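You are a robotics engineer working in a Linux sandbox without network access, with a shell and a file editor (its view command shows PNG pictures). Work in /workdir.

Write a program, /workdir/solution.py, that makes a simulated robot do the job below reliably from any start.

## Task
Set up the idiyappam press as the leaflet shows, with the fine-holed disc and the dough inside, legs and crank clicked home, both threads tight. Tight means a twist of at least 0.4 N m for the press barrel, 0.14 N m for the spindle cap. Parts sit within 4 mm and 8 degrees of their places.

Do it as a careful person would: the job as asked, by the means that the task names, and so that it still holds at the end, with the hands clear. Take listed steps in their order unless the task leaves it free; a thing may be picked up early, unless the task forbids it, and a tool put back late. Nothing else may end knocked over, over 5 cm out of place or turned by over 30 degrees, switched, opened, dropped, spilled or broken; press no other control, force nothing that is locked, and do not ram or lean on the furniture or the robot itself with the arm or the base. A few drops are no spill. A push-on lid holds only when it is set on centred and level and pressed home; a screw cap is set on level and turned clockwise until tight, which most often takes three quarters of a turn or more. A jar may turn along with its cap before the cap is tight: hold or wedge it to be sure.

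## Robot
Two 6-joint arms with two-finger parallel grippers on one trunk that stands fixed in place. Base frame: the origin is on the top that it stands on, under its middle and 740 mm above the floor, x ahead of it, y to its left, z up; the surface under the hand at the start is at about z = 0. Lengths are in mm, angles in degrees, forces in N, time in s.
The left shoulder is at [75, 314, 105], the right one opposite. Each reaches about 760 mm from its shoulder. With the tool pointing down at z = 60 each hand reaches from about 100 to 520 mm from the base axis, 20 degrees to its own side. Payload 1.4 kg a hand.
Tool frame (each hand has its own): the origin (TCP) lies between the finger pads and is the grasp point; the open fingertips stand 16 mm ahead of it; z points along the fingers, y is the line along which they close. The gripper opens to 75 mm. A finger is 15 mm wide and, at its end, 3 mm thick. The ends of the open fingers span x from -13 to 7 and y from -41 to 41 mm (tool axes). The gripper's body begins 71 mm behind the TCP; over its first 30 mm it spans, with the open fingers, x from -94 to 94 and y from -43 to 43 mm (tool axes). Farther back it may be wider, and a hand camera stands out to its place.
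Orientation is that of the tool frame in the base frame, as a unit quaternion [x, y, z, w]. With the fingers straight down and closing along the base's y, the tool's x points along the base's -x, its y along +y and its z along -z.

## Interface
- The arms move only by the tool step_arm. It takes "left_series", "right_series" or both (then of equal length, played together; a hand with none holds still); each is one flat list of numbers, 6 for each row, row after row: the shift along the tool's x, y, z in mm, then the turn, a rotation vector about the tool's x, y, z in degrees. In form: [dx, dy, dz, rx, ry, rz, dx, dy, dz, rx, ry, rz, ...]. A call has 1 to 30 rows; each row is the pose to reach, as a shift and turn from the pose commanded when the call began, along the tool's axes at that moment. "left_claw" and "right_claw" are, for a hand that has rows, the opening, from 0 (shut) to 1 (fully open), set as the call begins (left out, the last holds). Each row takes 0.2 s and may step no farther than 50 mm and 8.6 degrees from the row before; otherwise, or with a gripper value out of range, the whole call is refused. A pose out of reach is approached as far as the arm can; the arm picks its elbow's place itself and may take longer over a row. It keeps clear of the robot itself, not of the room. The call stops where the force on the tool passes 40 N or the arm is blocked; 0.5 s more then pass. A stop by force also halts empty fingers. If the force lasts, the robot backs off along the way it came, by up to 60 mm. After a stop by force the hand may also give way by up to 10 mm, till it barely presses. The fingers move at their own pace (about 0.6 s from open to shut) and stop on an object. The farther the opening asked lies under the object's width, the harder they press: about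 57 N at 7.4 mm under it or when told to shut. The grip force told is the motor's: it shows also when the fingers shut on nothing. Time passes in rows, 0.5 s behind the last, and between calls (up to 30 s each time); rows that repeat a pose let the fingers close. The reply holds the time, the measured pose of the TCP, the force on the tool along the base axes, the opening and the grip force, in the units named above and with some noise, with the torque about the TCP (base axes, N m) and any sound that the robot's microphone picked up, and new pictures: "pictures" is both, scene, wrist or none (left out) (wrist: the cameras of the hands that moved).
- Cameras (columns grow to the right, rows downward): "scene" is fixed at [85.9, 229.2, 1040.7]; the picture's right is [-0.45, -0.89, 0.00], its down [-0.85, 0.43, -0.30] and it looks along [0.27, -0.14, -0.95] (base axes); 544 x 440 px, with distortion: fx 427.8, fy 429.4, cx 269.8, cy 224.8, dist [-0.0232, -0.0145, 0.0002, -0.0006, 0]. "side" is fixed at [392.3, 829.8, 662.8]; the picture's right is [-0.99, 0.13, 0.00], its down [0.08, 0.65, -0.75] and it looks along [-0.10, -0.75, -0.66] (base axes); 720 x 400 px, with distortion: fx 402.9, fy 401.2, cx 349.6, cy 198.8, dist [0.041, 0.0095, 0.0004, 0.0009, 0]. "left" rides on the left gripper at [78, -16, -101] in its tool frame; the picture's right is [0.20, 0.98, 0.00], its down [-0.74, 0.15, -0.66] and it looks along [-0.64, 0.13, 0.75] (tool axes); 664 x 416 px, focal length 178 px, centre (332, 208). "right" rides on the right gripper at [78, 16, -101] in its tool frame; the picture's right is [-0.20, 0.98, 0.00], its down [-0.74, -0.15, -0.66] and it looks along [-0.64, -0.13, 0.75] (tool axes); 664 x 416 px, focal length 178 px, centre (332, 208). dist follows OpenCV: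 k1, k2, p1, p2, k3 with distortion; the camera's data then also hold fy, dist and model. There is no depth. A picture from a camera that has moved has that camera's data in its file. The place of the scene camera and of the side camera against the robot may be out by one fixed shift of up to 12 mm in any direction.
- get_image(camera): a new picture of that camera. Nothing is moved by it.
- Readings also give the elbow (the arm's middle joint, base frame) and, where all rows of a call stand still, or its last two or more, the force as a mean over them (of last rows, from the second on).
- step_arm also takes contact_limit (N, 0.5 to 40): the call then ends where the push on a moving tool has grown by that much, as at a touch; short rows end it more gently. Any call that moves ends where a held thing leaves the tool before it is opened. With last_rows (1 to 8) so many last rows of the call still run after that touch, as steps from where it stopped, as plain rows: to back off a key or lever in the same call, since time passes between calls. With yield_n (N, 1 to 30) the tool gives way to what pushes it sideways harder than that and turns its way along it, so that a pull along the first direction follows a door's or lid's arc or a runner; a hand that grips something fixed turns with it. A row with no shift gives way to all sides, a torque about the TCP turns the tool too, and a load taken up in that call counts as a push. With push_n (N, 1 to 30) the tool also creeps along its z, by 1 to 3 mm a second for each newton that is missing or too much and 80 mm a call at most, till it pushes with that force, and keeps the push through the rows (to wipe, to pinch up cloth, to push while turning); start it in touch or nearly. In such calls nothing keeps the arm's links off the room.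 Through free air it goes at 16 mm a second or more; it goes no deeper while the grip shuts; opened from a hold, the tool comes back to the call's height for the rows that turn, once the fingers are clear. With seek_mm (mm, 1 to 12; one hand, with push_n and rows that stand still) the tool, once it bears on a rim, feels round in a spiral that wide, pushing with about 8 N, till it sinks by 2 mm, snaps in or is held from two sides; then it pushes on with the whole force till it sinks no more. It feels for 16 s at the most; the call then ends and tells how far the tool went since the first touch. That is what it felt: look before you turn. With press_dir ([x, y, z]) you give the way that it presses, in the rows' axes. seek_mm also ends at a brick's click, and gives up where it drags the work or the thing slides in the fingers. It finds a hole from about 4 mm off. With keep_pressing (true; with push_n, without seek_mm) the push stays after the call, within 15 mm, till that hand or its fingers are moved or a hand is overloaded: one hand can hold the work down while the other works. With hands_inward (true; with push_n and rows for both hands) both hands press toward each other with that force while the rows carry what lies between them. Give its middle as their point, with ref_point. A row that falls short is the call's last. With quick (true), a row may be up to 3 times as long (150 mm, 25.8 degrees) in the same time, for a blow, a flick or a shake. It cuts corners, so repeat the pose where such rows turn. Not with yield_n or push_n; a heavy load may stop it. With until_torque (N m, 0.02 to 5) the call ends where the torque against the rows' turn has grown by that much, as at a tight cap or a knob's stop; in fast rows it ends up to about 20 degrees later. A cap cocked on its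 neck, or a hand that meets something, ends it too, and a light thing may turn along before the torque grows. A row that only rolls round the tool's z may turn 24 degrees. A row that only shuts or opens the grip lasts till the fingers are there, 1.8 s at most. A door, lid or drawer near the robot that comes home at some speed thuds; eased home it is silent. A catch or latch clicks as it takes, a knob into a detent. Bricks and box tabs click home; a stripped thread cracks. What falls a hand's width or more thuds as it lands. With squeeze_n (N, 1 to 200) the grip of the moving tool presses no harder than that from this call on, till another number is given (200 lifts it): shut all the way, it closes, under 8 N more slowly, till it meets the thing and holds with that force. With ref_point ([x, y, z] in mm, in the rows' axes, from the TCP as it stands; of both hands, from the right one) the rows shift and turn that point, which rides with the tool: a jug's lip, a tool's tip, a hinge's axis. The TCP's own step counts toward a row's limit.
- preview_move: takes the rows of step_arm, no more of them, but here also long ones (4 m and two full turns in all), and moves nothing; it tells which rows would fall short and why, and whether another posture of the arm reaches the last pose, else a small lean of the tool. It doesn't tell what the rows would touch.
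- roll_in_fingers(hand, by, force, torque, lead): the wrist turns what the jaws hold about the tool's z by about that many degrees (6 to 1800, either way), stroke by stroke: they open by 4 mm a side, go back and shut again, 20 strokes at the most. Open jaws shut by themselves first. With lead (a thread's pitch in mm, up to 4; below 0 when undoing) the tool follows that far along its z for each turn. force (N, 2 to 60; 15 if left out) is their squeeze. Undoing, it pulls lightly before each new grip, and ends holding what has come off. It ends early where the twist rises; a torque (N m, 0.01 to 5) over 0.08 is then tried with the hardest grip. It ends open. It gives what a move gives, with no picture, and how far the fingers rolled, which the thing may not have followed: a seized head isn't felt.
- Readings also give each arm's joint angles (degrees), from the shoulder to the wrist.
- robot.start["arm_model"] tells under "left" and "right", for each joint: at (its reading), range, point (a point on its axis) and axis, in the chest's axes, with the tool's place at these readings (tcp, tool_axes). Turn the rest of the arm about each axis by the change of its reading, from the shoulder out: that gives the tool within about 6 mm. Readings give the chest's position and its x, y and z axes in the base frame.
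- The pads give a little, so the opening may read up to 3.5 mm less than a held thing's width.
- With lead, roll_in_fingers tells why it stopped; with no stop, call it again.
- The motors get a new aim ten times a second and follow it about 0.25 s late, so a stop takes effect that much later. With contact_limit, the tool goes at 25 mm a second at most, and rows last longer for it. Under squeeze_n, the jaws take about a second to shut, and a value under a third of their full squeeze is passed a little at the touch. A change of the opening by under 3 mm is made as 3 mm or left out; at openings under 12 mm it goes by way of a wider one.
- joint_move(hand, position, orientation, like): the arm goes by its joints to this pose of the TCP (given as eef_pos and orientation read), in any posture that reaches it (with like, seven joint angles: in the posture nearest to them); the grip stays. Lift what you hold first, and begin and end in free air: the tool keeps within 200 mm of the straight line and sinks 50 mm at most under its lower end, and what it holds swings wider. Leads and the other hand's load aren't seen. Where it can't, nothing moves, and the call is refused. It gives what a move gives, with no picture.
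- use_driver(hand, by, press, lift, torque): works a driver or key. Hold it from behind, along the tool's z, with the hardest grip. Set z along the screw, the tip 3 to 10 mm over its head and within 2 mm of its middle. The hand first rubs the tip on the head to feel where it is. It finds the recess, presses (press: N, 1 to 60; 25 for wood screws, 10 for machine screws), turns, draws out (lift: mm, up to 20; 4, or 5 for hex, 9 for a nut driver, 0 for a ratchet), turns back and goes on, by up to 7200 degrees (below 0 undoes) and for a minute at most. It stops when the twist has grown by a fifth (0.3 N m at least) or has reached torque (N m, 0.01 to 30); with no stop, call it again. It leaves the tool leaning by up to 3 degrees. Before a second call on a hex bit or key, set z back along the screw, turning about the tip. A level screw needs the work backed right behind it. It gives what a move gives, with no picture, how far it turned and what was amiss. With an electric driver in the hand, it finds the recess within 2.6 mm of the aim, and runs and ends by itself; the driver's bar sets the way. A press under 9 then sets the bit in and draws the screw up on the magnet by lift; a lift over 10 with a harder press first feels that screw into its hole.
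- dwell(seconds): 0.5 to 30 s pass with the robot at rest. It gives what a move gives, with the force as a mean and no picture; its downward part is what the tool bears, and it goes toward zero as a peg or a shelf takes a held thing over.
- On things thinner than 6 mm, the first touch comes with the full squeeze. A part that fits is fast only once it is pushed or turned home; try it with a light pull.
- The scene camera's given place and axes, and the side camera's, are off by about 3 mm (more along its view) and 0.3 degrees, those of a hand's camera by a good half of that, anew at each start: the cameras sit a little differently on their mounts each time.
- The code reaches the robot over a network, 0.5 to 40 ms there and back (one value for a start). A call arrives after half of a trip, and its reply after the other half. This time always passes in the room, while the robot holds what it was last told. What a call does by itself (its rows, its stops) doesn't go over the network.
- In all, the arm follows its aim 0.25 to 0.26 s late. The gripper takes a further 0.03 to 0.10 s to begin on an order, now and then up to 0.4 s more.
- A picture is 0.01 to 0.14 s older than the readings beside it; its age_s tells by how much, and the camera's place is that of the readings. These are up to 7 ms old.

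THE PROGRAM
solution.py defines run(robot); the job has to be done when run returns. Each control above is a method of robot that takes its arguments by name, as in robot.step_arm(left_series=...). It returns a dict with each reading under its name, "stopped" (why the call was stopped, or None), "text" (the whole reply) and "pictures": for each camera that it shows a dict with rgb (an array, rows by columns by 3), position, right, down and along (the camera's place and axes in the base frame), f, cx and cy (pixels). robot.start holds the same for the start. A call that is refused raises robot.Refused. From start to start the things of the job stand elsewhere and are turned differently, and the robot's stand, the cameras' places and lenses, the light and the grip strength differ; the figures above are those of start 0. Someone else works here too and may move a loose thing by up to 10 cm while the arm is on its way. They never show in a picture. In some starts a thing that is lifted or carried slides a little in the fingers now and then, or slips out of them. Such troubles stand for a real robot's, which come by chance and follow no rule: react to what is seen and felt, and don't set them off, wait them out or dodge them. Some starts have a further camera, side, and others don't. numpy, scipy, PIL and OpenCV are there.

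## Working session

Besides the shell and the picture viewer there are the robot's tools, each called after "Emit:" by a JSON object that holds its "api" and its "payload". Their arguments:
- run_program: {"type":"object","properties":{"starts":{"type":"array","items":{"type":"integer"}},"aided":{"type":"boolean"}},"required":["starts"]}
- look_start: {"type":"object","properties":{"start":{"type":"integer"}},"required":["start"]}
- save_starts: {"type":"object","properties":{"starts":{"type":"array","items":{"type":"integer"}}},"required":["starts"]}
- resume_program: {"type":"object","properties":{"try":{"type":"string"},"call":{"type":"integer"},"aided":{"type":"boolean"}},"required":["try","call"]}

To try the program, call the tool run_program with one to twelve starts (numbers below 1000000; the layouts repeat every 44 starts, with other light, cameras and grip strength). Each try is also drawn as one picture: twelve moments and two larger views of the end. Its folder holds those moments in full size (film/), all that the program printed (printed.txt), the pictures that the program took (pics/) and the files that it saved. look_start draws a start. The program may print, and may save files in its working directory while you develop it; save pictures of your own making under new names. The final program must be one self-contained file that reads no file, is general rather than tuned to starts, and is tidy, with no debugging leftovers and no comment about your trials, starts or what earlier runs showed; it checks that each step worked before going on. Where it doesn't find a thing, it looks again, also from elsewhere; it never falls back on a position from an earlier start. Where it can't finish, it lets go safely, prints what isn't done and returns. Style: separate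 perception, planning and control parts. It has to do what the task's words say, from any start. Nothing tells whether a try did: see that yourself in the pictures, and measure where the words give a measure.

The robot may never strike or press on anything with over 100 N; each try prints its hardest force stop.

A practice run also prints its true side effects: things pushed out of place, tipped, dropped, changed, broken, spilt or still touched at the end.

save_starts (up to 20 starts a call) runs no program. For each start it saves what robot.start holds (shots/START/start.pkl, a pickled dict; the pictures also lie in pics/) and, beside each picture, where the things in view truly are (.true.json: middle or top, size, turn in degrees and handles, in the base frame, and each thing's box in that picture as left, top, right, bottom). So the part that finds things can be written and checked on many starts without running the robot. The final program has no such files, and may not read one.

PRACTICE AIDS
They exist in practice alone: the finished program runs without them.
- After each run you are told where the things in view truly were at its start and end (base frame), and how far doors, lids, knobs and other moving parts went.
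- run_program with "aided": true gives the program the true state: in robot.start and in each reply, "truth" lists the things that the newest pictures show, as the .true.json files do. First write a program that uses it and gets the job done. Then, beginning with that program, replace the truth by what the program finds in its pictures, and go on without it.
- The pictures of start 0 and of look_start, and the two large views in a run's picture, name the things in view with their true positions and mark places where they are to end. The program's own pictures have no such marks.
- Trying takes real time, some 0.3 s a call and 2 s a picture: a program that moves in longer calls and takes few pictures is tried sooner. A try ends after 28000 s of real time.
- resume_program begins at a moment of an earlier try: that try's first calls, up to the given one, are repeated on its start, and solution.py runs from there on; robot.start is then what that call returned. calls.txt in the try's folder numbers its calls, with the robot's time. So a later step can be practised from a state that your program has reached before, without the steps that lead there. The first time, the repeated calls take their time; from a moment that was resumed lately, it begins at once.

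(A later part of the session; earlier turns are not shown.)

```bash
cd /workdir; cat src/s00_head.py src/s10_geom.py src/s20_models.py
```

```text
"""Sets up an idiyappam press with a two-armed robot, following the leaflet.

Lengths are in mm, angles in degrees, forces in N; poses are 4x4 matrices in the base frame.
The file is laid out as geometry, models of the things, perception, planning, control, the job.
"""
import itertools
from dataclasses import dataclass, field

import cv2
import numpy as np
from scipy.spatial import ConvexHull
from scipy.spatial.transform import Rotation
# ======================================================================================
# Geometry and kinematics
# ======================================================================================

UP = np.array([0.0, 0.0, 1.0])


def rot(vector):
    """Rotation matrix of a rotation vector given in degrees."""
    return cv2.Rodrigues(np.radians(np.asarray(vector, float)))[0]


def rotvec(matrix):
    return Rotation.from_matrix(matrix[:3, :3]).as_rotvec(degrees=True)


def pose(place=(0, 0, 0), turn=None):
    matrix = np.eye(4)
    matrix[:3, 3] = place
    if turn is not None:
        matrix[:3, :3] = turn
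    return matrix


def upright(place, yaw=0.0):
    return pose(place, rot([0, 0, yaw]))


def inverse(matrix):
    return pose(-matrix[:3, :3].T @ matrix[:3, 3], matrix[:3, :3].T)


def apply(matrix, points):
    return np.asarray(points, float) @ matrix[:3, :3].T + matrix[:3, 3]


def shifted(matrix, shift):
    return pose(shift) @ matrix


def turn_about(pivot, vector):
    """The motion that turns space about a point."""
    turn = rot(vector)
    return pose(pivot - turn @ pivot, turn)


def yaw_of(matrix):
    return np.degrees(np.arctan2(matrix[1, 0] - matrix[0, 1], matrix[0, 0] + matrix[1, 1]))


def lean_of(matrix):
    return np.degrees(np.arccos(np.clip(matrix[2, 2], -1, 1)))


def bearing(vector):
    return np.degrees(np.arctan2(vector[1], vector[0]))


def polar(radius, angle, z=0.0):
    return np.array([radius * np.cos(np.radians(angle)), radius * np.sin(np.radians(angle)), z])


def wrap(angle, period=360.0):
    return (angle + period / 2) % period - period / 2


def norm(vector):
    return np.linalg.norm(vector, axis=-1)


def tool_turn(heading, tilt):
    """Fingers closing level, leaning from straight down toward the heading by the tilt."""
    return rot([0, 0, heading]) @ rot([0, 180 - tilt, 0])


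class Kinematics:
    """One arm: base yaw, three parallel pitch joints, wrist yaw and wrist roll."""

    SHOULDER, UPPER_ARM, FOREARM, WRIST = (20, 0, 0), (0, 0, 264), (245, 0, 60), (74, 0, 0)
    TCP = np.array([44.0, 0.0, 166.3])
    FLANGE = rot([0, 90, 0])
    LOW = np.array([-148.0, -88, -66, -88, -88, -118])
    HIGH = np.array([148.0, 118, 85, 88, 88, 118])
    MASSES = (1.4, 1.0, 0.45, 0.35, 0.7)

    def __init__(self, base):
        self.base = np.asarray(base, float)

    def chain(self, q):
        """Points on the joints' axes, the axes, and the tool's pose."""
        points, axes = [self.base], [UP]
        turn, place = rot([0, 0, q[0]]), self.base
        for link, angle in zip((self.SHOULDER, self.UPPER_ARM, self.FOREARM), q[1:4]):
            place = place + turn @ link
            points.append(place)
            axes.append(turn[:, 1])
            turn = turn @ rot([0, angle, 0])
        place = place + turn @ self.WRIST
        points += [place, place]
        axes.append(-turn[:, 2])
        turn = turn @ rot([0, 0, -q[4]])
        axes.append(turn[:, 0])
        turn = turn @ rot([q[5], 0, 0]) @ self.FLANGE
        return np.array(points), np.array(axes), pose(place + turn @ self.TCP, turn)

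    def tool(self, q):
        return self.chain(q)[2]

    def jacobian(self, q, point):
        """Shift (mm) of a point on the tool and turn (degrees) for a degree of each joint."""
        points, axes, _ = self.chain(q)
        return np.vstack([np.radians(np.cross(axes, point - points).T), axes.T])

    def joints(self, tool):
        """Joint angles for a pose; beyond reach the elbow comes out straight, past its limit."""
        wrist = apply(tool, -self.TCP) - self.base
        yaw = bearing(wrist)
        hand = rot([0, 0, -yaw]) @ tool[:3, :3] @ self.FLANGE.T
        pitch = np.arctan2(-hand[2, 0], hand[0, 0])
        out = np.hypot(*wrist[:2]) - self.SHOULDER[0] - self.WRIST[0] * np.cos(pitch)
        up = wrist[2] + self.WRIST[0] * np.sin(pitch)
        upper, fore, span = self.UPPER_ARM[2], norm(self.FOREARM), np.hypot(out, up)
        bend = np.arccos(np.clip((upper ** 2 + span ** 2 - fore ** 2) / (2 * upper * span), -1, 1))
        shoulder = np.pi / 2 - np.arctan2(up, out) - bend
        forearm = (np.arctan2(self.FOREARM[2], self.FOREARM[0])
                   - np.arctan2(up - upper * np.cos(shoulder), out - upper * np.sin(shoulder)))
        return np.r_[yaw, np.degrees([shoulder, forearm - shoulder, pitch - forearm,
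                                      -np.arcsin(np.clip(hand[1, 0], -1, 1)),
                                      np.arctan2(-hand[1, 2], hand[1, 1])])]

    def margin(self, q):
        """Degrees to the nearest joint limit."""
        return min((q - self.LOW).min(), (self.HIGH - q).min())

    def gravity(self, q, load=0.0):
        """Torques (N m) that the arm's weight, and a load (kg) at the TCP, put on the joints."""
        points, axes, tool = self.chain(q)
        centres = [*(points[1:4] + points[2:5]) / 2, points[4], apply(tool, (-35, 0, -85))]
        weights = [*zip(range(1, 6), self.MASSES, centres), (5, load, tool[:3, 3])]
        lever = np.cross(UP, axes)
        return np.array([sum(-9.81e-3 * mass * (centre - points[j]) @ lever[j]
                             for link, mass, centre in weights if link >= j) for j in range(6)])
# ======================================================================================
# Models of the things: convex solids in each thing's own frame, z up from its foot
# ======================================================================================

LEG_CIRCLE = 62.0
LEG_SPOTS = [polar(LEG_CIRCLE, angle) for angle in (90, 210, 330)]


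class Hull:
    """A convex solid that hides what lies behind it."""

    def __init__(self, corners, grown=0.0):
        corners = np.asarray(corners, float)
        self.planes = np.unique(ConvexHull(corners).equations.round(3), axis=0)
        self.planes[:, 3] -= grown
        self.centre = (corners.min(0) + corners.max(0)) / 2
        self.radius = norm(corners - self.centre).max() + max(grown, 0.0)

    def hides(self, eye, points):
        rays = points - eye
        along = ((self.centre - eye) @ rays.T / (rays ** 2).sum(1)).clip(0, 1)
        hidden = norm(eye + along[:, None] * rays - self.centre) < self.radius
        if hidden.any():
            slope = rays[hidden] @ self.planes[:, :3].T
            slope[slope == 0] = 1e-9
            cut = -(self.planes[:, :3] @ eye + self.planes[:, 3]) / slope
            enter = np.where(slope < 0, cut, 0).max(1)
            hidden[hidden] = enter < np.where(slope > 0, cut, 1).min(1).clip(max=1)
        return hidden


class Prism:
    """A convex polygon (or a single point) rounded by a radius and drawn up from z0 to z1."""

    def __init__(self, radius, z0, z1, colour=None, corners=((0, 0),), foot_radius=None,
                 frame=np.eye(4), edges="top foot sides"):
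        self.radius, self.z0, self.z1, self.colour = radius, z0, z1, colour
        self.foot_radius = foot_radius or radius
        self.frame, self.edges = frame, edges
        self.corners = np.array([(x, y, 0.0) for x, y, *_ in corners])
        core, normal = self.outline(max(radius / 4, 1.0), straights=False)
        self.hull = Hull(apply(frame, np.vstack(self.rims(core, normal))), grown=-0.4)

    def outline(self, step, straights=True):
        """Core points and outward normals round the outline, counterclockwise."""
        count, core, angles = len(self.corners), [], []
        for i, corner in enumerate(self.corners):
            ahead = self.corners[(i + 1) % count] - corner
            first = bearing(corner - self.corners[i - 1]) - 90
            sweep = (bearing(ahead) - 90 - first) % 360 or 360
            steps = max(int(np.radians(sweep) * self.radius / step), int(sweep / 24), 2)
            core += [corner] * steps
            angles += list(first + sweep * np.arange(steps) / steps)
            steps = int(np.ceil(norm(ahead) / step)) if straights else int(count > 1)
            core += [corner + ahead * k / steps for k in range(steps)]
            angles += [first + sweep] * steps
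        angles = np.radians(angles)
        return np.array(core), np.c_[np.cos(angles), np.sin(angles), 0 * angles]

    def rims(self, core, normal):
        return (core + normal * self.foot_radius + UP * self.z0,
                core + normal * self.radius + UP * self.z1)

    def contour(self, eye, step):
        """Points and tangents of the outline as seen from an eye."""
        eye = apply(inverse(self.frame), eye)
        core, normal = self.outline(step)
        foot, top = self.rims(core, normal)
        flare = (self.radius - self.foot_radius) / (self.z1 - self.z0)
        facing = ((eye - top) * (normal - flare * UP)).sum(1)
        tangent = np.cross(UP, normal)
        points, tangents = [np.zeros((0, 3))], [np.zeros((0, 3))]
        for name, rim, face_seen in (("top", top, eye[2] > self.z1), ("foot", foot, eye[2] < self.z0)):
            if name in self.edges:
                keep = (facing > 0) != face_seen
                if name == "top" and "crease" in self.edges:
                    keep |= facing > 0
                points.append(rim[keep])
                tangents.append(tangent[keep])
        if "sides" in self.edges:
            count = int((self.z1 - self.z0) / step)
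            for i in np.flatnonzero((facing > 0) != (np.roll(facing, 1) > 0)):
                share = facing[i] / (facing[i] - facing[i - 1])
                between = normal[i] + share * (normal[i - 1] - normal[i])
                low, high = self.rims(core[i], between / norm(between))
                points.append(low + np.outer((np.arange(count) + 0.5) / max(count, 1), high - low))
                tangents.append(np.tile((high - low) / norm(high - low), (count, 1)))
        return apply(self.frame, np.vstack(points)), np.vstack(tangents) @ self.frame[:3, :3].T

    def surface(self, count):
        """Points spread through the solid, which show its colour from any side."""
        core, normal = self.outline(max(self.radius / 3, 1.0))
        pick = np.linspace(0, len(core), count, endpoint=False).astype(int)
        spread = (np.arange(count) * 0.618) % 1
        rise = 0.15 + 0.8 * ((np.arange(count) * 0.382 + 0.3) % 1)
        middle = self.corners.mean(0)
        rim = core[pick] + normal[pick] * self.radius
        points = middle + (rim - middle) * (0.5 + 0.35 * spread[:, None])
        return apply(self.frame, points + np.outer(self.z0 + rise * (self.z1 - self.z0), UP))


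@dataclass
class Shape:
    solids: list
    holes: list = field(default_factory=list)      # (x, y, z, radius) of circles seen from above
    period: float = 0.0                            # yaw after which it looks the same; 0 if round

    def contour(self, eye, step):
        parts = [solid.contour(eye, step) for solid in self.solids]
        for x, y, z, radius in self.holes:
            if eye[2] > z + 0.1 * np.hypot(eye[0] - x, eye[1] - y):
                count = max(int(2 * np.pi * radius / step), 20)
                angles = np.arange(count) * 2 * np.pi / count
                normal = np.c_[np.cos(angles), np.sin(angles), 0 * angles]
                parts.append((normal * radius + (x, y, z), np.cross(UP, normal)))
        source = np.repeat(np.arange(len(parts)), [len(points) for points, _ in parts])
        return np.vstack([p for p, _ in parts]), np.vstack([t for _, t in parts]), source


def box_corners(half_x, half_y):
    return [(half_x, half_y), (-half_x, half_y), (-half_x, -half_y), (half_x, -half_y)]


SHAPES = {
    "tray": Shape([Prism(14.8, 1.8, 10.7, "dark", box_corners(135, 120))], period=180),
    "board": Shape([Prism(81.8, 0.8, 20, "yellow")],
                   [(x, y, 20, 5.2) for x, y, _ in LEG_SPOTS], period=120),
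    "leg": Shape([Prism(5, 0, 13, edges=""), Prism(9, 13, 23, "dark", edges="sides"),
                  Prism(6.95, 23, 82.5, edges="sides top"),
                  Prism(3, 82.5, 93, foot_radius=4.8, edges="top")]),
    "dish": Shape([Prism(49.3, 0, 18.8, "pale", foot_radius=44, edges="top crease")]),
    "bracket": Shape([Prism(12, 0, 4.5, "yellow", LEG_SPOTS, edges="top crease"),
                      Prism(29, 4.5, 21, edges="top crease sides")],
                     [(x, y, 4.5, 4.8) for x, y, _ in LEG_SPOTS] + [(0, 0, 21, 26)], period=120),
    "disc": Shape([Prism(23.85, 0, 4, "yellow", edges="top crease")]),
    "barrel": Shape([Prism(24, 0, 78.7, "yellow", edges="top sides"),
                     Prism(7.3, 32, 65.5, "dark", frame=pose((0, 0, 52), rot([0, 90, 0])),
                           edges="top sides")], [(0, 0, 79.2, 20.7)], period=360),
    "dough": Shape([Prism(19.1, 3.5, 51, "pale")]),
    "piston": Shape([Prism(20, 0, 8.5, "yellow", edges="top crease"),
                     Prism(6.3, 8.5, 23.2, "yellow", edges="top sides")]),
    "cap": Shape([Prism(29, 0, 14, "yellow", edges="top crease"),
                  Prism(10.6, 16, 24, "yellow", edges="foot sides"), Prism(5, 24, 54, edges="sides"),
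                  Prism(8, 54, 57.5, edges="top foot"), Prism(4.2, 57.5, 69, edges="top sides")]),
    "crank": Shape([Prism(10.5, 0, 16, edges="top crease sides"),
                    Prism(9.15, 12, 36, "red", [(56, 0)], edges="top sides")], period=360),
}


@dataclass(eq=False)
class Thing:
    kind: str
    pose: np.ndarray

    @property
    def shape(self):
        return SHAPES[self.kind]

    @property
    def place(self):
        return self.pose[:3, 3].copy()

    def hulls(self):
        if self.kind == "tray":
            return []
        return [(solid.hull, self.pose) for solid in self.shape.solids]


def finger_hull(side):
    """A shut finger in the tool frame, on the +y or the -y side."""
    corners = [(7, 17, 3), (-9, 17, 3), (11, -57, 30), (-64, -35, 20), (-92, -57, 30)]
    return Hull([(x, side * y, z) for x, z, thick in corners for y in (0, thick)], grown=2.0)


FINGERS = {side: finger_hull(side) for side in (1, -1)}
PALM = [Hull([(x, y, z) for x in (-94, 11) for y in (-48, 48) for z in (-57, -88)], grown=2.0),
        Hull([polar(31, a, z) - (44, 0, 0) for a in range(0, 360, 30) for z in (-88, -215)])]
CAMERA_STALK = Hull([(x, y, z) for x in (-20, 100) for y in (-28, 28) for z in (-85, -130)])


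def gripper_hulls(tool, gap):
    return ([(hull, tool @ pose((0, side * gap / 2, 0))) for side, hull in FINGERS.items()]
            + [(hull, tool) for hull in PALM])
```

```bash
cd /workdir; cat src/s30_vision.py src/s50_control.py
```

```text
# ======================================================================================
# Perception: pictures, and the fitting of the models' outlines to them
# ======================================================================================

def camera_pose(picture):
    axes = np.array([picture["right"], picture["down"], picture["along"]], float).T
    return pose(picture["position"], Rotation.from_matrix(axes).as_matrix())


def sample(image, pixels, mode=cv2.INTER_LINEAR):
    """Image values at an array of pixel positions, zero outside the image."""
    flat = pixels.reshape(-1, 2).astype(np.float32)
    padded = np.zeros((-(-len(flat) // 1024) * 1024, 2), np.float32)
    padded[:len(flat)] = flat
    values = cv2.remap(image, padded.reshape(-1, 1024, 2), None, mode)
    return values.reshape(len(padded), *image.shape[2:])[:len(flat)].reshape(
        pixels.shape[:-1] + image.shape[2:])


class Rig:
    """What is learnt about one camera and, for a hand's camera, about the arm that bears it."""

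    SAG = np.array([0.0, 0.05, 0.02, 0.35, 0.3, 0.0])          # degrees for each N m
    PLAY = np.array([0.14, 0.03, 0.01, 0.02, 0.08, 0.06])      # degrees that a link trails its motor
    ARM_SPREAD = (1, 1, 1, 2.5, 2.5, 2.5, 2, 2, 2, 0.2, 0.2, 0.2, 10, 8, 4, 0.8, 0.8, 0.01)
    FIXED_SPREAD = (1e-3,) * 6 + (8, 8, 8, 0.4, 0.4, 0.4) + (1e-3,) * 6

    def __init__(self, mount, kinematics=None):
        self.mount, self.kinematics = mount, kinematics
        self.errors = np.zeros(18)     # joint zeros; shift and turn of the camera; of the arm's foot
        self.spread = np.array(self.ARM_SPREAD if kinematics else self.FIXED_SPREAD, float)
        self.table_colour = None

    def bend(self, q, drag=0.0, load=0.0):
        """How far the links lie from their motors, by weight and by play in the gears."""
        return self.SAG * self.kinematics.gravity(q, load) - self.PLAY * drag

    def foot(self):
        return shifted(turn_about(self.kinematics.base, self.errors[15:]), self.errors[12:15])

    def camera(self):
        return self.mount @ pose(self.errors[6:9], rot(self.errors[9:12]))

    def chain(self, q):
        """As the kinematics' chain, with the errors taken in."""
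        points, axes, tool = self.kinematics.chain(q + self.errors[:6])
        foot = self.foot()
        return apply(foot, points), axes @ foot[:3, :3].T, foot @ tool


def twists_about(pivot, axes):
    """Twists (columns) of a mm along each axis, then of a degree about each axis."""
    return np.c_[np.r_[axes.T, np.zeros((3, 3))], np.radians(np.c_[np.cross(pivot, axes), axes].T)]


class View:
    """One picture with the pose of its camera and what stood in its way."""

    def __init__(self, picture, rig, joints=None, screens=()):
        self.rig, self.joints, self.screens = rig, joints, list(screens)
        self.jitter = np.zeros(6)
        self.image = cv2.GaussianBlur(picture["rgb"].astype(np.float32), (0, 0), 0.6)
        self.size = np.array(self.image.shape[1::-1])
        self.focal = np.array([picture["f"], picture.get("fy", picture["f"])])
        self.centre = np.array([picture["cx"], picture["cy"]]) - 0.5
        self.dist = picture.get("dist")
        self.own_hulls, self.maps = [], {}
        self.update()

    def update(self):
        """Works out the camera's pose, and how it moves with each unknown of the rig."""
        self.twists = np.zeros((6, 18))
        self.tool = np.eye(4)
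        if self.joints is not None:
            points, axes, self.tool = self.rig.chain(self.joints + self.jitter)
            self.twists[:, :6] = np.radians(np.c_[np.cross(points, axes), axes].T)
            self.twists[:, 12:] = twists_about(points[0], np.eye(3))
        self.pose = self.tool @ self.rig.camera()
        self.eye = self.pose[:3, 3]
        self.twists[:, 6:12] = twists_about(self.eye, self.pose[:3, :3].T)

    def project(self, points):
        local = (points - self.eye) @ self.pose[:3, :3]
        flat = local[..., :2] / np.maximum(local[..., 2:], 1e-3)
        if self.dist is not None:
            k1, k2, p1, p2, k3 = self.dist
            x, y = np.moveaxis(flat.clip(-1.2, 1.2), -1, 0)
            r2 = x * x + y * y
            gain = 1 + r2 * (k1 + r2 * (k2 + r2 * k3))
            flat = np.stack([x * gain + 2 * p1 * x * y + p2 * (r2 + 2 * x * x),
                             y * gain + 2 * p2 * x * y + p1 * (r2 + 2 * y * y)], -1)
        return flat.clip(-50, 50) * self.focal + self.centre

    def inside(self, pixels, border=4):
        return ((pixels > border) & (pixels < self.size - 1 - border)).all(-1)

    def visible(self, points, things=()):
        """Which points lie in the picture and are hidden by neither the robot nor the things."""
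        seen = self.inside(self.project(points))
        hulls = self.screens + [(hull, self.tool @ frame) for hull, frame in self.own_hulls]
        for hull, frame in hulls + [item for thing in things for item in thing.hulls()]:
            if seen.any():
                back = inverse(frame)
                seen[seen] = ~hull.hides(apply(back, self.eye), apply(back, points[seen]))
        return seen

    def contour(self, thing, things, count=220):
        """Visible outline of a thing: points and tangents in its own frame, and their solids."""
        eye = apply(inverse(thing.pose), self.eye)
        step = 2.0 * norm(eye) / self.focal[0]
        points, tangents, source = thing.shape.contour(eye, max(step, 1.2))
        keep = np.flatnonzero(self.visible(apply(thing.pose, points), {thing, *things}))
        if len(keep) > count:
            rank = np.concatenate([(np.arange(n) + 0.5) % (n / min(n, count // 3)) < 1
                                   for n in np.unique(source[keep], return_counts=True)[1]])
            keep = keep[rank]
        return points[keep], tangents[keep], source[keep]

    def normals(self, points, tangents):
        pixels = self.project(points)
        along = self.project(points + 0.5 * tangents) - pixels
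        along /= np.maximum(norm(along), 1e-9)[..., None]
        return pixels, along[..., ::-1] * (1, -1)

    def edge_profiles(self, pixels, normals, reach):
        """Contrast of edges across each outline point, at half-pixel steps."""
        steps = np.arange(-2 * reach - 2, 2 * reach + 3) / 2
        line = pixels[:, None] + steps[:, None] * normals[:, None]
        side = 0.8 * normals[:, None, ::-1] * (1, -1)
        colours = sum(sample(self.image, line + k * side, cv2.INTER_CUBIC) for k in (-1, 0, 1)) / 3
        slope = norm(colours[:, 2:] - colours[:, :-2])
        slope[~(self.inside(line[:, 2:], 1) & self.inside(line[:, :-2], 1))] = 0
        level = norm(colours[:, 1:-1])
        return steps[1:-1], slope, slope / (0.035 * level + 3.0)

    def nearest_edges(self, pixels, normals, reach):
        """Offset of the likeliest edge from each outline point, and how distinct it is."""
        steps, slope, contrast = self.edge_profiles(pixels, normals, int(np.ceil(reach)))
        left, mid, right = slope[:, :-2], slope[:, 1:-1], slope[:, 2:]
        clear = contrast[:, 1:-1] ** 2 / (1 + contrast[:, 1:-1] ** 2)
        merit = (((mid > left) & (mid >= right)) * clear * np.sqrt(mid)
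                 * np.exp(-2 * (steps[1:-1] / reach) ** 2))
        best = np.arange(len(pixels)), merit.argmax(1)
        bend = np.minimum(left[best] - 2 * mid[best] + right[best], -1e-6)
        offset = steps[1:-1][best[1]] + (0.25 * (left[best] - right[best]) / bend).clip(-0.5, 0.5)
        return offset, np.where(merit[best] > 0, clear[best], 0.0)

    def leverage(self, points, normals):
        """Pixels that each point moves along its normal for a twist of space (mm, radians)."""
        local = (points - self.eye) @ self.pose[:3, :3]
        scaled = normals * self.focal / local[:, 2:]
        pull = np.c_[scaled, -(scaled * local[:, :2]).sum(1) / local[:, 2]] @ self.pose[:3, :3].T
        return np.c_[pull, np.cross(points, pull)]

    def support(self, thing, things=()):
        """Share of a thing's visible outline that lies on an edge, and the number of points."""
        points, tangents, _ = self.contour(thing, things)
        if len(points) < 8:
            return 0.0, 0
        pixels, normals = self.normals(apply(thing.pose, points), tangents @ thing.pose[:3, :3].T)
        offset, clear = self.nearest_edges(pixels, normals, 1.5)
        return float(np.mean(clear * np.exp(-0.5 * (offset / 0.7) ** 2))), len(points)


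class Freedom:
    """How far a set of things may have moved together: spreads of shift and turn about a frame."""

    def __init__(self, things, spread, frame=None):
        self.things, self.spread = list(things), np.maximum(np.array(spread, float), 1e-3)
        self.frame = pose(self.things[0].place) if frame is None else frame
        self.value = np.zeros(6)

    def twists(self):
        return twists_about(self.frame[:3, 3], self.frame[:3, :3].T)

    def move(self, step):
        motion = self.frame @ pose(step[:3], rot(step[3:])) @ inverse(self.frame)
        for thing in self.things:
            thing.pose = motion @ thing.pose
        self.frame = shifted(self.frame, self.frame[:3, :3] @ step[:3])
        self.value += step


def on_table(thing, shift, yaw):
    return Freedom([thing], (shift, shift, 0, 0, 0, yaw if thing.shape.period else 0))


JITTER = np.array([0.10, 0.06, 0.06, 0.10, 0.10, 0.10])        # joint errors that no model explains


def fit(views, things, freedoms, reaches=(3, 2, 1.5), rigs=(), others=(), jitter=1.0):
    """Moves things, views and, if given, the rigs' errors till outlines lie on the edges.

    Reaches are the search ranges in pixels of the successive rounds; others only hide things.
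    """
    spreads = ([free.spread for free in freedoms] + [JITTER * jitter] * len(views)
               + [rig.spread for rig in rigs])
    bounds = np.cumsum([0] + [len(spread) for spread in spreads])
    slot = {id(owner): np.arange(bounds[i], bounds[i + 1])
            for i, owner in enumerate([*freedoms, *views, *rigs])}
    prior = np.concatenate(spreads) ** -2.0
    for reach in reaches:
        pairs = [(view, thing, *view.contour(thing, [*things, *others])[:2])
                 for view in views for thing in things]
        for _ in range(3):
            value = np.concatenate([free.value for free in freedoms] + [view.jitter for view in views]
                                   + [rig.errors for rig in rigs])
            matrix, gradient = np.diag(prior), -prior * value
            for view, thing, points, tangents in pairs:
                if len(points) < 6:
                    continue
                points = apply(thing.pose, points)
                pixels, normals = view.normals(points, tangents @ thing.pose[:3, :3].T)
                offset, clear = view.nearest_edges(pixels, normals, reach)
                weight = clear / (1 + (offset / (0.35 * reach)) ** 2)
                weight *= min(1.0, 40 / len(points)) / (0.3 * reach) ** 2
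                blocks = [(free, free.twists()) for free in freedoms if thing in free.things]
                blocks.append((view, -view.twists[:, :6]))
                if view.rig in rigs:
                    blocks.append((view.rig, -view.twists))
                rows = view.leverage(points, normals) @ np.hstack([twists for _, twists in blocks])
                index = np.concatenate([slot[id(owner)] for owner, _ in blocks])
                matrix[np.ix_(index, index)] += rows.T @ (rows * weight[:, None])
                gradient[index] += rows.T @ (weight * offset)
            step = np.linalg.solve(matrix, gradient)
            for free in freedoms:
                free.move(step[slot[id(free)]])
            for rig in rigs:
                rig.errors += step[slot[id(rig)]]
            for view in views:
                view.jitter += step[slot[id(view)]]
                view.update()
# ======================================================================================
# Control
# ======================================================================================

class Stopped(Exception):
    """A move ended before its last row."""


class Arm:
    """One arm: the aim given to its motors, their readings, and the true pose of its tool."""

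    OPENING = 75.0
    STIFFNESS = np.radians([80.0, 80.0, 80.0, 10.0, 10.0, 10.0])    # N m for each degree of lag
    FRICTION = np.array([0.17, 0.55, 0.42, 0.38, 0.28, 0.3])        # degrees of lag lost to friction

    def __init__(self, body, name):
        self.body, self.name = body, name
        self.sign = 1 if name == "right" else -1
        self.kinematics = Kinematics((60, -300 * self.sign, 105))
        start = body.robot.start
        self.read(start)
        self.aim = self.joints.copy()
        self.rig = Rig(inverse(self.kinematics.tool(self.joints)) @ camera_pose(start["pictures"][name]),
                       self.kinematics)
        self.held, self.grip, self.load = None, None, 0.0
        self.learnt = np.zeros((2, 6))     # further lag met in each way of each joint

    def read(self, reply):
        """Takes in a reply; the joint angles are sharpened by the reading of the tool's pose."""
        def value(key):
            return np.array(reply[f"{self.name}_{key}"], float)

        angles = value("joint angles")[[0, 1, 3, 4, 5, 6]] - (0, 0, 90, 0, 90, 0)
        angles *= (self.sign, 1, 1, 1, self.sign, self.sign)
        tool = self.kinematics.tool(angles)
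        miss = np.r_[value("eef_pos") - tool[:3, 3],
                     rotvec(Rotation.from_quat(value("orientation")).as_matrix() @ tool[:3, :3].T)]
        weight = np.repeat([0.4, 0.8], 3)
        rows = self.kinematics.jacobian(angles, tool[:3, 3]) * weight[:, None]
        self.joints = angles + np.linalg.solve(rows.T @ rows + np.eye(6), rows.T @ (miss * weight))
        self.gap, self.force, self.torque = float(value("finger_gap")), value("contact_force"), value("torque")

    def drag(self):
        """The way in which each motor pulls its link, from -1 to 1."""
        return np.tanh((self.aim - self.joints - self.lead(self.joints)) / 0.1)

    def links(self):
        """Joint angles as the links stand, before the rig's constant errors."""
        return self.joints + self.rig.bend(self.joints, self.drag(), self.load)

    @property
    def tool(self):
        return self.rig.chain(self.links())[2]

    def motors(self, tool):
        """Motor angles that bring the tool to a true pose."""
        q = self.kinematics.joints(inverse(self.rig.foot()) @ tool) - self.rig.errors[:6]
        return q - self.rig.bend(q, 0.0, self.load)

    def rows(self, aims):
        back = inverse(self.kinematics.tool(self.aim))
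        steps = [back @ self.kinematics.tool(q) for q in aims]
        return [float(x) for step in steps for x in (*step[:3, 3], *rotvec(step))]

    def play(self, aims, gap=None, **options):
        """Sends the motors through a list of aims."""
        if gap is not None:
            options[f"{self.name}_claw"] = float(np.clip(gap / self.OPENING, 0, 1))
        for first in range(0, len(aims), 30):
            part = aims[first:first + 30]
            options[f"{self.name}_series"] = self.rows(part)
            self.aim = np.array(part[-1])
            reply = self.body.call("step_arm", **options)
            if reply["stopped"] or "out of reach" in reply["text"]:
                self.aim = self.joints.copy()
                raise Stopped(reply["stopped"] or "out of reach")
        return reply

    def anchor(self):
        """In free air, makes the robot's aim and the one kept here the same."""
        tool = self.kinematics.tool(self.aim)
        self.body.call("joint_move", hand=self.name, position=tool[:3, 3].tolist(),
                       orientation=Rotation.from_matrix(tool[:3, :3]).as_quat().tolist())

    def between(self, start, end, speed):
        """Aims from one to another, straight in the joints, no farther apart than speed (mm)."""
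        tools = [self.kinematics.tool(start + (end - start) * share) for share in np.linspace(0, 1, 9)]
        steps = [inverse(a) @ b for a, b in zip(tools, tools[1:])]
        count = 8 * max(max(norm(step[:3, 3]) / speed, norm(rotvec(step)) / min(speed / 4, 7.5))
                        for step in steps)
        count = max(int(np.ceil(count)), 1)
        return [start + (end - start) * (i + 1) / count for i in range(count)]

    def follow(self, corners, speed=35.0, rest=1, **options):
        """Moves through a list of motor angles."""
        aims = [self.aim]
        for corner in corners:
            aims += self.between(aims[-1], corner, speed)
        return self.play(aims[1:] + aims[-1:] * rest, **options)

    def lead(self, q, point=(0, 0, 0), force=(0, 0, 0), torque=(0, 0, 0)):
        """By how much the aim must lead the motors to bear the load and to exert a wrench."""
        points, axes, tool = self.rig.chain(q)
        weight = self.kinematics.gravity(q, self.load) - self.kinematics.gravity(q)
        push = np.cross(axes, apply(tool, point) - points) @ force / 1000
        return (push + axes @ torque - weight) / self.STIFFNESS

    def aim_for(self, tool, *wrench):
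        q = self.motors(tool)
        return q + self.lead(q, *wrench)

    def go(self, tools, speed=35.0, **options):
        """Moves through a list of true poses."""
        self.learnt[:] = 0
        return self.follow([self.aim_for(tool) for tool in tools], speed, **options)

    def approach(self, tool, point=(0, 0, 0), speed=10.0, **options):
        """A short move to a true pose that allows for friction; a point of the tool is exact.

        The wrist joints jerk when they start, so small errors of theirs are left to the arm.
        """
        change = self.motors(tool) - self.motors(self.tool)
        spot = apply(self.kinematics.tool(self.joints), point)
        jacobian = self.kinematics.jacobian(self.joints, spot)[:3]
        left = change[3:] * (abs(change[3:]) < 0.6)
        change += np.r_[np.linalg.solve(jacobian[:, :3], jacobian[:, 3:] @ left), -left]
        moving = np.r_[norm(jacobian.T[:3]) * abs(change[:3]) > 0.3, change[3:] != 0]
        way = np.sign(change)
        goal = self.joints + change + self.rig.PLAY * (way - self.drag())
        side = (way > 0).astype(int), np.arange(6)
        aim = goal + self.lead(goal) + way * self.FRICTION + self.learnt[side]
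        reply = self.follow([np.where(moving, aim, self.aim)], speed, **options)
        self.learnt[side] = (self.learnt[side] + 0.7 * moving * (goal - self.joints)).clip(-0.7, 0.7)
        return reply

    def exert(self, tool, point, force=(0, 0, 0), torque=(0, 0, 0), speed=12.0, **options):
        """Aims at a true pose with a lead that exerts a force at a point of the tool, and a torque."""
        return self.follow([self.aim_for(tool, point, force, torque)], speed, **options)

    def view(self):
        picture = self.body.robot.get_image(camera=self.name)["pictures"][self.name]
        view = View(picture, self.rig, self.links())
        view.own_hulls = gripper_hulls(np.eye(4), self.gap)
        return view


class Body:
    """The robot: both arms and the fixed cameras."""

    def __init__(self, robot):
        self.robot = robot
        self.arms = {name: Arm(self, name) for name in ("left", "right")}

    def call(self, control, **arguments):
        reply = getattr(self.robot, control)(**arguments)
        for arm in self.arms.values():
            arm.read(reply)
        return reply
```

```bash
cd /workdir; cat dev/lab.py; cat tools/dv.py tools/pv.py tools/build.py tools/truth.py; cat solution.py
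```

```text
"""experiment helpers (aided)"""
import sys; sys.path.insert(0,'/workdir/tools')
from dv import *
CAL={0:{'right':[-0.65,.01,-.27,2.45,-1.97,-2.3,-2.38,.3,.54,-.18,-.11,-.04,8.69,-.43,-3.26,-.26,-.66,0],'left':[-.05,.14,-.12,-3.44,-1.17,-1.39,-.85,.76,4.94,.06,-.1,-.08,-14.47,-1.16,.67,-.11,-.71,0]}}
def say(*a):
    with open('out.txt','a') as f: print(*[np.round(x,2) if isinstance(x,(float,np.ndarray)) else x for x in a],file=f)
class Lab(Body):
    def __init__(s,robot,start=0):
        class Fake: pass
        f=Fake();f.start=pickle.load(open(f'/workdir/shots/{start}/start.pkl','rb'))
        Body.__init__(s,f);s.robot=robot;s.log=[];s.n=0;s.pics=[]
        for a in s.arms.values(): a.read(robot.start);a.aim=a.joints.copy()
        for h,a in s.arms.items(): a.rig.errors[:]=CAL[start][h]
        s.L,s.R=s.arms['left'],s.arms['right']
    def call(s,control,**kw):
        r=Body.call(s,control,**kw);s.n+=1
        s.log.append((control,{k:v for k,v in kw.items() if 'series' not in k},{k:v for k,v in r.items() if k!='pictures'},{h:(a.aim.copy(),a.joints.copy()) for h,a in s.arms.items()}))
        ex=[l for l in r['text'].split('\n') if not l.startswith(('left_','right_','chest','clock')) and 'joints allow' not in l]
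        if ex or r['stopped']: say('   >',s.n,r['stopped'],ex)
        return r
    def save(s): pickle.dump(s.log,open('log.pkl','wb'));pickle.dump(s.pics,open('pics.pkl','wb'))
    def park(s,a): a.follow([a.motors(pose([250,-420*a.sign,200],tool_turn(-32*a.sign,20)))])
    def begin(s):
        for a in s.arms.values():
            a.aim=a.motors(shifted(a.tool,(0,0,15)));a.anchor();s.park(a)
    def truth(s,cam='scene'):
        s.n+=1;return s.robot.get_image(camera=cam)['truth']
def heading(a,p): return bearing(np.array(p)-a.kinematics.base)
def find(T,name): return [t for t in from_truth(T) if name in t.name]
def tstate(b,name,cam='scene'):
    say('  truth',name,[(t['centre'],t['yaw'],t['tilt'],t['foot_top_z']) for t in b.truth(cam) if name in t['name']])
def come(a,T,point=(0,0,0),drops=(30,14,7,3,0),log=True):
    for i,d in enumerate(drops):
        G=shifted(T,(0,0,d))
        if i==0: a.go([G])
        else: a.approach(G,point)
        if log: say('  come',d,apply(a.tool,point)-apply(G,point),rotvec(a.tool[:3,:3]@G[:3,:3].T),a.aim-a.joints)
def claw(a,gap,n=4,**kw):
    a.play([a.aim]*n,gap=gap,**kw);say('  claw',gap,a.gap)
def rise(a,dz,speed=15):
    T=a.tool;a.go([shifted(T,(0,0,dz*k/3)) for k in (1,2,3)],speed)

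TIP=np.array([-1,0,10.])
def griptool(p,hd,tilt): 
    R=tool_turn(hd,tilt);return pose(np.array(p)-R@TIP,R)
def shot(b,a,tag):
    r=b.robot.get_image(camera=a.name);b.n+=1
    b.pics.append(dict(pic=r['pictures'][a.name],h=a.name,links=a.links(),gap=a.gap,tag=tag,truth=r.get('truth'),rig=a.rig,arms={h:(x.links(),x.gap) for h,x in b.arms.items()}))
def pick(b,a,th,local,hd,tilt,gap,lift=100,squeeze=200,over=80):
    G=griptool(apply(th.pose,local),hd,tilt);say('PICK',th.name,b.n)
    a.follow([a.motors(shifted(G,(0,0,max(over,lift)))),a.motors(shifted(G,(0,0,over)))],gap=gap)
    come(a,G,TIP,drops=(45,20,8,0),log=False);say('  at',apply(a.tool,TIP)-apply(G,TIP));shot(b,a,'pre '+th.kind)
    claw(a,0,n=8,squeeze_n=squeeze);grip=inverse(a.tool)@th.pose;a.load=MASS[th.kind]
    rise(a,lift);weigh(a);shot(b,a,'held '+th.kind);tstate(b,th.name,a.name);say('  expect',(a.tool@grip)[:3,3],lean_of(a.tool@grip))
    return grip
def lower(b,a,P,tip,depths,forces):
    g=apply(P,tip)
    for d in depths:
        a.approach(shifted(P,(0,0,d)),tip);say('  low',d,apply(a.tool,tip)-g,a.force)
    for F in forces:
        z=apply(a.tool,tip)[2]-g[2]
        a.exert(shifted(P,(0,0,max(z-1,0))),tip,(0,0,-F),rest=2);say('  F',F,apply(a.tool,tip)-g,rotvec(a.tool[:3,:3]@P[:3,:3].T),a.force)

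MASS=dict(leg=.1,dish=.06,bracket=.4,disc=.05,barrel=.3,dough=.07,piston=.1,cap=.25,crank=.06)
def weigh(a):
    q=a.aim.copy();L=[]
    for s in (1,-1):
        a.follow([q+s*np.array([0,-3,3,3,0,0]),q],8);L.append(a.aim-a.joints)
    K=a.kinematics;u=-(K.gravity(q,1)-K.gravity(q))/a.STIFFNESS
    say('  weigh',np.mean(L,0)[1:4]/u[1:4],(L[1]-L[0])/2)
def drop(a,gap): a.load=0;claw(a,gap)
def twist(a,axis):
    """vertical torque and force that the lags exert about a point"""
    points,axes,tool=a.rig.chain(a.joints);J=np.c_[np.cross(axes,axis-points)/1000,axes]
    w=np.linalg.solve(J,(a.aim-a.joints-a.lead(a.joints))*a.STIFFNESS);return w
def screw(b,a,c,tilt,name,gap,F=6,half=35,strokes=8,step=10,limit=1.5):
    z=apply(a.tool,TIP)[2];h0=heading(a,c);hd=bearing(a.tool[:3,2])
    for k in range(strokes):
        while hd>h0-half:
            hd-=step;z=apply(a.tool,TIP)[2]
            a.exert(griptool([c[0],c[1],z],hd,tilt),TIP,(0,0,-F),speed=20,rest=1)
            p=apply(a.tool,TIP);w=twist(a,p);say('  s',k,round(hd-h0),round(bearing(a.tool[:3,2])-hd,1),p-c,(a.aim-a.joints)[3:],a.force,a.torque)
            if a.torque[2]>limit: tstate(b,name,a.name);return
        a.exert(a.tool,TIP);drop(a,gap);tstate(b,name,a.name);tstate(b,'board')
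        z=apply(a.tool,TIP)[2];hs=np.linspace(hd,h0+half,6)[1:];hd=h0+half
        a.go([griptool([c[0],c[1],z],h,tilt) for h in hs]);G=griptool([c[0],c[1],z],hd,tilt)
        a.approach(G,TIP);a.approach(G,TIP);say('  regrip',apply(a.tool,TIP)-c);claw(a,0)
def screw(b,a,c,tilt,name,gap,z0,F=5,half=40,strokes=8,step=16,limit=.3,pitch=2,final=(),squeeze=200):
    h0=heading(a,c);tilt=mintilt(a,[([c[0],c[1],z0+d],h0+s*half) for d,s in ((25,1),(0,-1))]);say("tilt",tilt)
    for k in range(strokes):
        hd=h0+half;z=z0-k*2*half/360*pitch;G=griptool([c[0],c[1],z],hd,tilt)
        if k: a.go([griptool([c[0],c[1],z],h,tilt) for h in np.linspace(h0-half,hd,6)[1:]])
        else: a.go([griptool([c[0],c[1],z+70],h0+half,tilt+14),shifted(G,(0,0,22))],gap=gap);a.approach(shifted(G,(0,0,8)),TIP)
        a.approach(G,TIP);a.approach(G,TIP);say('  regrip',apply(a.tool,TIP)-c,b.n);claw(a,0,squeeze_n=squeeze)
        while hd>h0-half+1:
            hd-=step;z=apply(a.tool,TIP)[2]
            a.exert(griptool([c[0],c[1],z],hd,tilt),TIP,(0,0,-F),speed=20,rest=1)
            p=apply(a.tool,TIP);say('  s',k,round(hd-h0),round(bearing(a.tool[:3,2])-hd,1),p-c,(a.aim-a.joints)[3:],a.force,a.torque)
            if a.torque[2]>limit:
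                tstate(b,name,a.name);tstate(b,'board')
                for F2,M in final:
                    T=a.tool;hd=bearing(T[:3,2]);a.exert(griptool([c[0],c[1],apply(T,TIP)[2]],hd,tilt),TIP,(0,0,-F2),(0,0,-M),rest=3)
                    say('  M',F2,M,round(bearing(a.tool[:3,2])-h0,1),apply(a.tool,TIP)-c,(a.aim-a.joints)[3:],a.force,a.torque,[t['yaw'] for t in b.truth(a.name) if name in t['name'] or 'board' in t['name'] or 'bracket' in t['name']])
                return
        a.exert(a.tool,TIP);drop(a,gap)
def mintilt(a,pts,t0=15):
    return next(t for t in range(t0,70) if all(a.kinematics.margin(a.motors(griptool(p,h,t)))>1 for p,h in pts))
def hdg(T): return bearing(T[:3,1])-90
def wring(b,a,c,tilt,name,F,steps,d=2.):
    hd=hdg(a.tool);h0=hd;z=apply(a.tool,TIP)[2]
    for i in range(steps):
        hd-=d;a.exert(griptool([c[0],c[1],min(z,apply(a.tool,TIP)[2]+1)],hd,tilt),TIP,(0,0,-F),rest=2)
        say('  W',F,round(hd-h0,1),round(hdg(a.tool)-h0,1),apply(a.tool,TIP)-c,(a.aim-a.joints)[3:],a.force,a.torque,a.gap,[t['yaw'] for t in b.truth(a.name) if name in t['name'] or 'board' in t['name']])
def carry(b,a,d,local,c,zfoot,gap,squeeze=200,dh=0,yaw=None,up=22):
    h1=heading(a,d.place);h2=heading(a,c)+dh
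    tilt=mintilt(a,[(apply(d.pose,local)+[0,0,70],h1),(c+[0,0,zfoot+local[2]+up+4],h2)]);say('tilt',tilt)
    grip=pick(b,a,d,local,h1,tilt,gap,lift=70,over=55,squeeze=squeeze)
    P=upright(c+[0,0,zfoot],yaw_of(d.pose)+h2-h1)@inverse(grip);tip=grip[:3,3]
    side=(d.place-c)*[1,1,0];side=side/norm(side)*110;back=(a.kinematics.base-c)*[1,1,0];side+=back/norm(back)*50
    a.go([shifted(P,side+[0,0,up]),shifted(P,(0,0,up))],25);come(a,P,tip,(up,up-6,up-12,4,4));tstate(b,d.name,a.name);shot(b,a,'over '+d.kind)
    return P,tip
def leave(b,a,name):
    rise(a,15);T=a.tool;R=tool_turn(hdg(T),180-lean_of(T)+12);a.go([pose(T[:3,3]+[0,0,45],R)]);shot(b,a,'done '+name);tstate(b,name,a.name)
"""dev helpers on top of core"""
import sys,pickle,json,glob,time
sys.path.insert(0,'/workdir/dev');sys.path.insert(0,'/workdir/tools')
from core import *
np.set_printoptions(precision=2,suppress=True,linewidth=200)
NAMES={'round press board':'board','noodle dish':'dish','three-cornered bracket':'bracket','rice dough roll':'dough','brass piston':'piston','press leg':'leg','press barrel':'barrel','spindle cap':'cap','press crank':'crank','dark tray':'tray','fine-holed disc':'disc','slotted disc':'disc','star-holed disc':'disc'}
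def from_truth(T):
    out=[]
    for t in T:
        if t['name'] not in NAMES: continue
        k=NAMES[t['name']];P=upright([*t['centre'][:2],t['foot_top_z'][0]],t['yaw'])
        P=P@pose([{'barrel':-21.5,'crank':-27}.get(k,0),-15.5*(k=='bracket'),0])
        th=Thing(k,P);th.name=t['name'];out.append(th)
    return out
def virtual(view,X,half=60,s=6,things=(),others=(),gamma=.7,up=UP):
    c=view.eye;X=np.array(X,float);z=X-c;D=norm(z);z=z/D
    x=np.cross(z,up);x/=norm(x);y=np.cross(z,x)
    n=int(half*s);g=(np.arange(2*n)-n)/s;u,v=np.meshgrid(g,g)
    im=sample(view.image,view.project(X+u[...,None]*x+v[...,None]*y),cv2.INTER_CUBIC)[:,:,::-1]
    im=np.ascontiguousarray((255*(im.clip(0,255)/255)**gamma).astype(np.uint8))
    for th in things:
        p,_,_=view.contour(th,[*things,*others],2000);w=apply(th.pose,p)-c
        for a in np.c_[w@x,w@y]/(w@z)[:,None]*D*s+n: cv2.circle(im,(int(round(a[0])),int(round(a[1]))),1 if s>3 else 0,(255,0,255),-1)
    return im
def overlay(view,things,s=1):
    im=cv2.resize(np.ascontiguousarray((255*(view.image[:,:,::-1].clip(0,255)/255)**.7).astype(np.uint8)),None,fx=s,fy=s)
    for th in things:
        p,_,_=view.contour(th,things,2000)
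        for a in (view.project(apply(th.pose,p))+.5)*s-.5: cv2.circle(im,(int(round(a[0])),int(round(a[1]))),0,(255,0,255),-1)
    return im
def sheet(ims,cols,f='/workdir/tmp/a.png'):
    H=max(i.shape[0] for i in ims);W=max(i.shape[1] for i in ims)
    ims=[np.pad(i,((0,H-i.shape[0]),(0,W-i.shape[1]),(0,0))) for i in ims]
    while len(ims)%cols: ims.append(ims[0]*0)
    cv2.imwrite(f,np.vstack([np.hstack(ims[r:r+cols]) for r in range(0,len(ims),cols)]))
def label(im,t): cv2.putText(im,str(t),(4,14),0,.45,(0,0,255));return im
KIN={'left':Kinematics([60,300,105]),'right':Kinematics([60,-300,105])}
def oldviews(run,lenses,tags=None):
    import kin
    log,pics=pickle.load(open(run+'/log.pkl','rb'));V=[]
    for p in pics:
        h=p['cam']
        if h not in KIN or (tags and p['tag'] not in tags): continue
        st=p['state'];K=KIN[h];T=pose(st[h+'_eef_pos'],Rotation.from_quat(st[h+'_orientation']).as_matrix())
        if h not in lenses: lenses[h]=Rig(inverse(T)@camera_pose(p),K)
        L=lenses[h];q=(K.joints(T)+kin.canon(h,st[h+'_joint angles']))/2
        drag=np.tanh((kin.ik(h,*p['cmd'][h])-q)/.15)
        v=View(p,L,q+L.bend(q,drag));v.own_hulls=gripper_hulls(np.eye(4),st[h+'_finger_gap']);v.h=h;v.tag=p['tag'];V.append(v)
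    return V
"""pv.py run [tag substr ...]: sheet of lab pictures (turned upright, cropped)"""
import sys; sys.path.insert(0,'/workdir/tools');sys.path.insert(0,'/workdir/dev')
from dv import *
P=pickle.load(open(sys.argv[1]+'/pics.pkl','rb'));ims=[]
for p in P:
    if len(sys.argv)>2 and not any(t in p['tag'] for t in sys.argv[2:]): continue
    im=(255*(p['pic']['rgb'][:,:,::-1]/255.)**.75).astype(np.uint8)
    ims.append(label(cv2.resize(im[60:330,180:484],None,fx=1.6,fy=1.6,interpolation=cv2.INTER_CUBIC),p['tag']))
sheet(ims,4)
import glob,sys
src='\n\n'.join(open(f).read() for f in sorted(glob.glob('/workdir/src/s*.py')))
open('/workdir/dev/core.py','w').write(src)
if len(sys.argv)>1:
    extra='' if sys.argv[1]=='final' else ''.join('\n\n'+open(f).read() for f in sys.argv[1:])
    open('/workdir/solution.py','w').write(src+extra)
import json,glob,pickle,numpy as np
def things(s):
    out=[]
    for f in sorted(glob.glob(f'/workdir/shots/{s}/pics/*.true.json')):
        for t in json.load(open(f))['things']:
            if not any(o['name']==t['name'] and o['centre']==t['centre'] for o in out): out.append(t)
    return out
import sys; sys.path.insert(0,'/workdir/dev')
from lab import *
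def run(robot):
    b=Lab(robot)
    b.R.anchor()
    try: job(b)
    finally: b.save()
def job(b):
    a=b.L;a.aim=pickle.load(open('/workdir/runs/017_start0/log.pkl','rb'))[-1][3]['left'][0]
    a.exert(a.tool,TIP);drop(a,75);T=a.tool;a.go([T@pose((0,0,-40)),T@pose((0,0,-80))])
    T=b.truth();board=find(T,'board')[0];c=board.place*[1,1,0];by=yaw_of(board.pose)
    screw(b,a,c,24,'cap',75,183.5,F=4,strokes=16,half=48,step=16,limit=.25)
    wring(b,a,c,180-lean_of(a.tool),'cap',6,3,1.5);a.exert(a.tool,TIP);drop(a,75);tstate(b,'cap',a.name);rise(a,20)
    T=a.tool;a.go([pose(T[:3,3]+[0,0,60],tool_turn(hdg(T),45))]);b.park(a)
    a=b.R;T=b.truth();cap=find(T,'cap')[0];c=cap.place*[1,1,0];d=find(T,'crank')[0]
    P,tip=carry(b,a,d,(0,0,10),c,cap.place[2]+70,45,up=16)
    lower(b,a,P,tip,(0,-3,-6,-9),(2,5,8,12,16,20,24,3));tstate(b,'crank',a.name);drop(a,45);leave(b,a,'crank');b.park(a)
```

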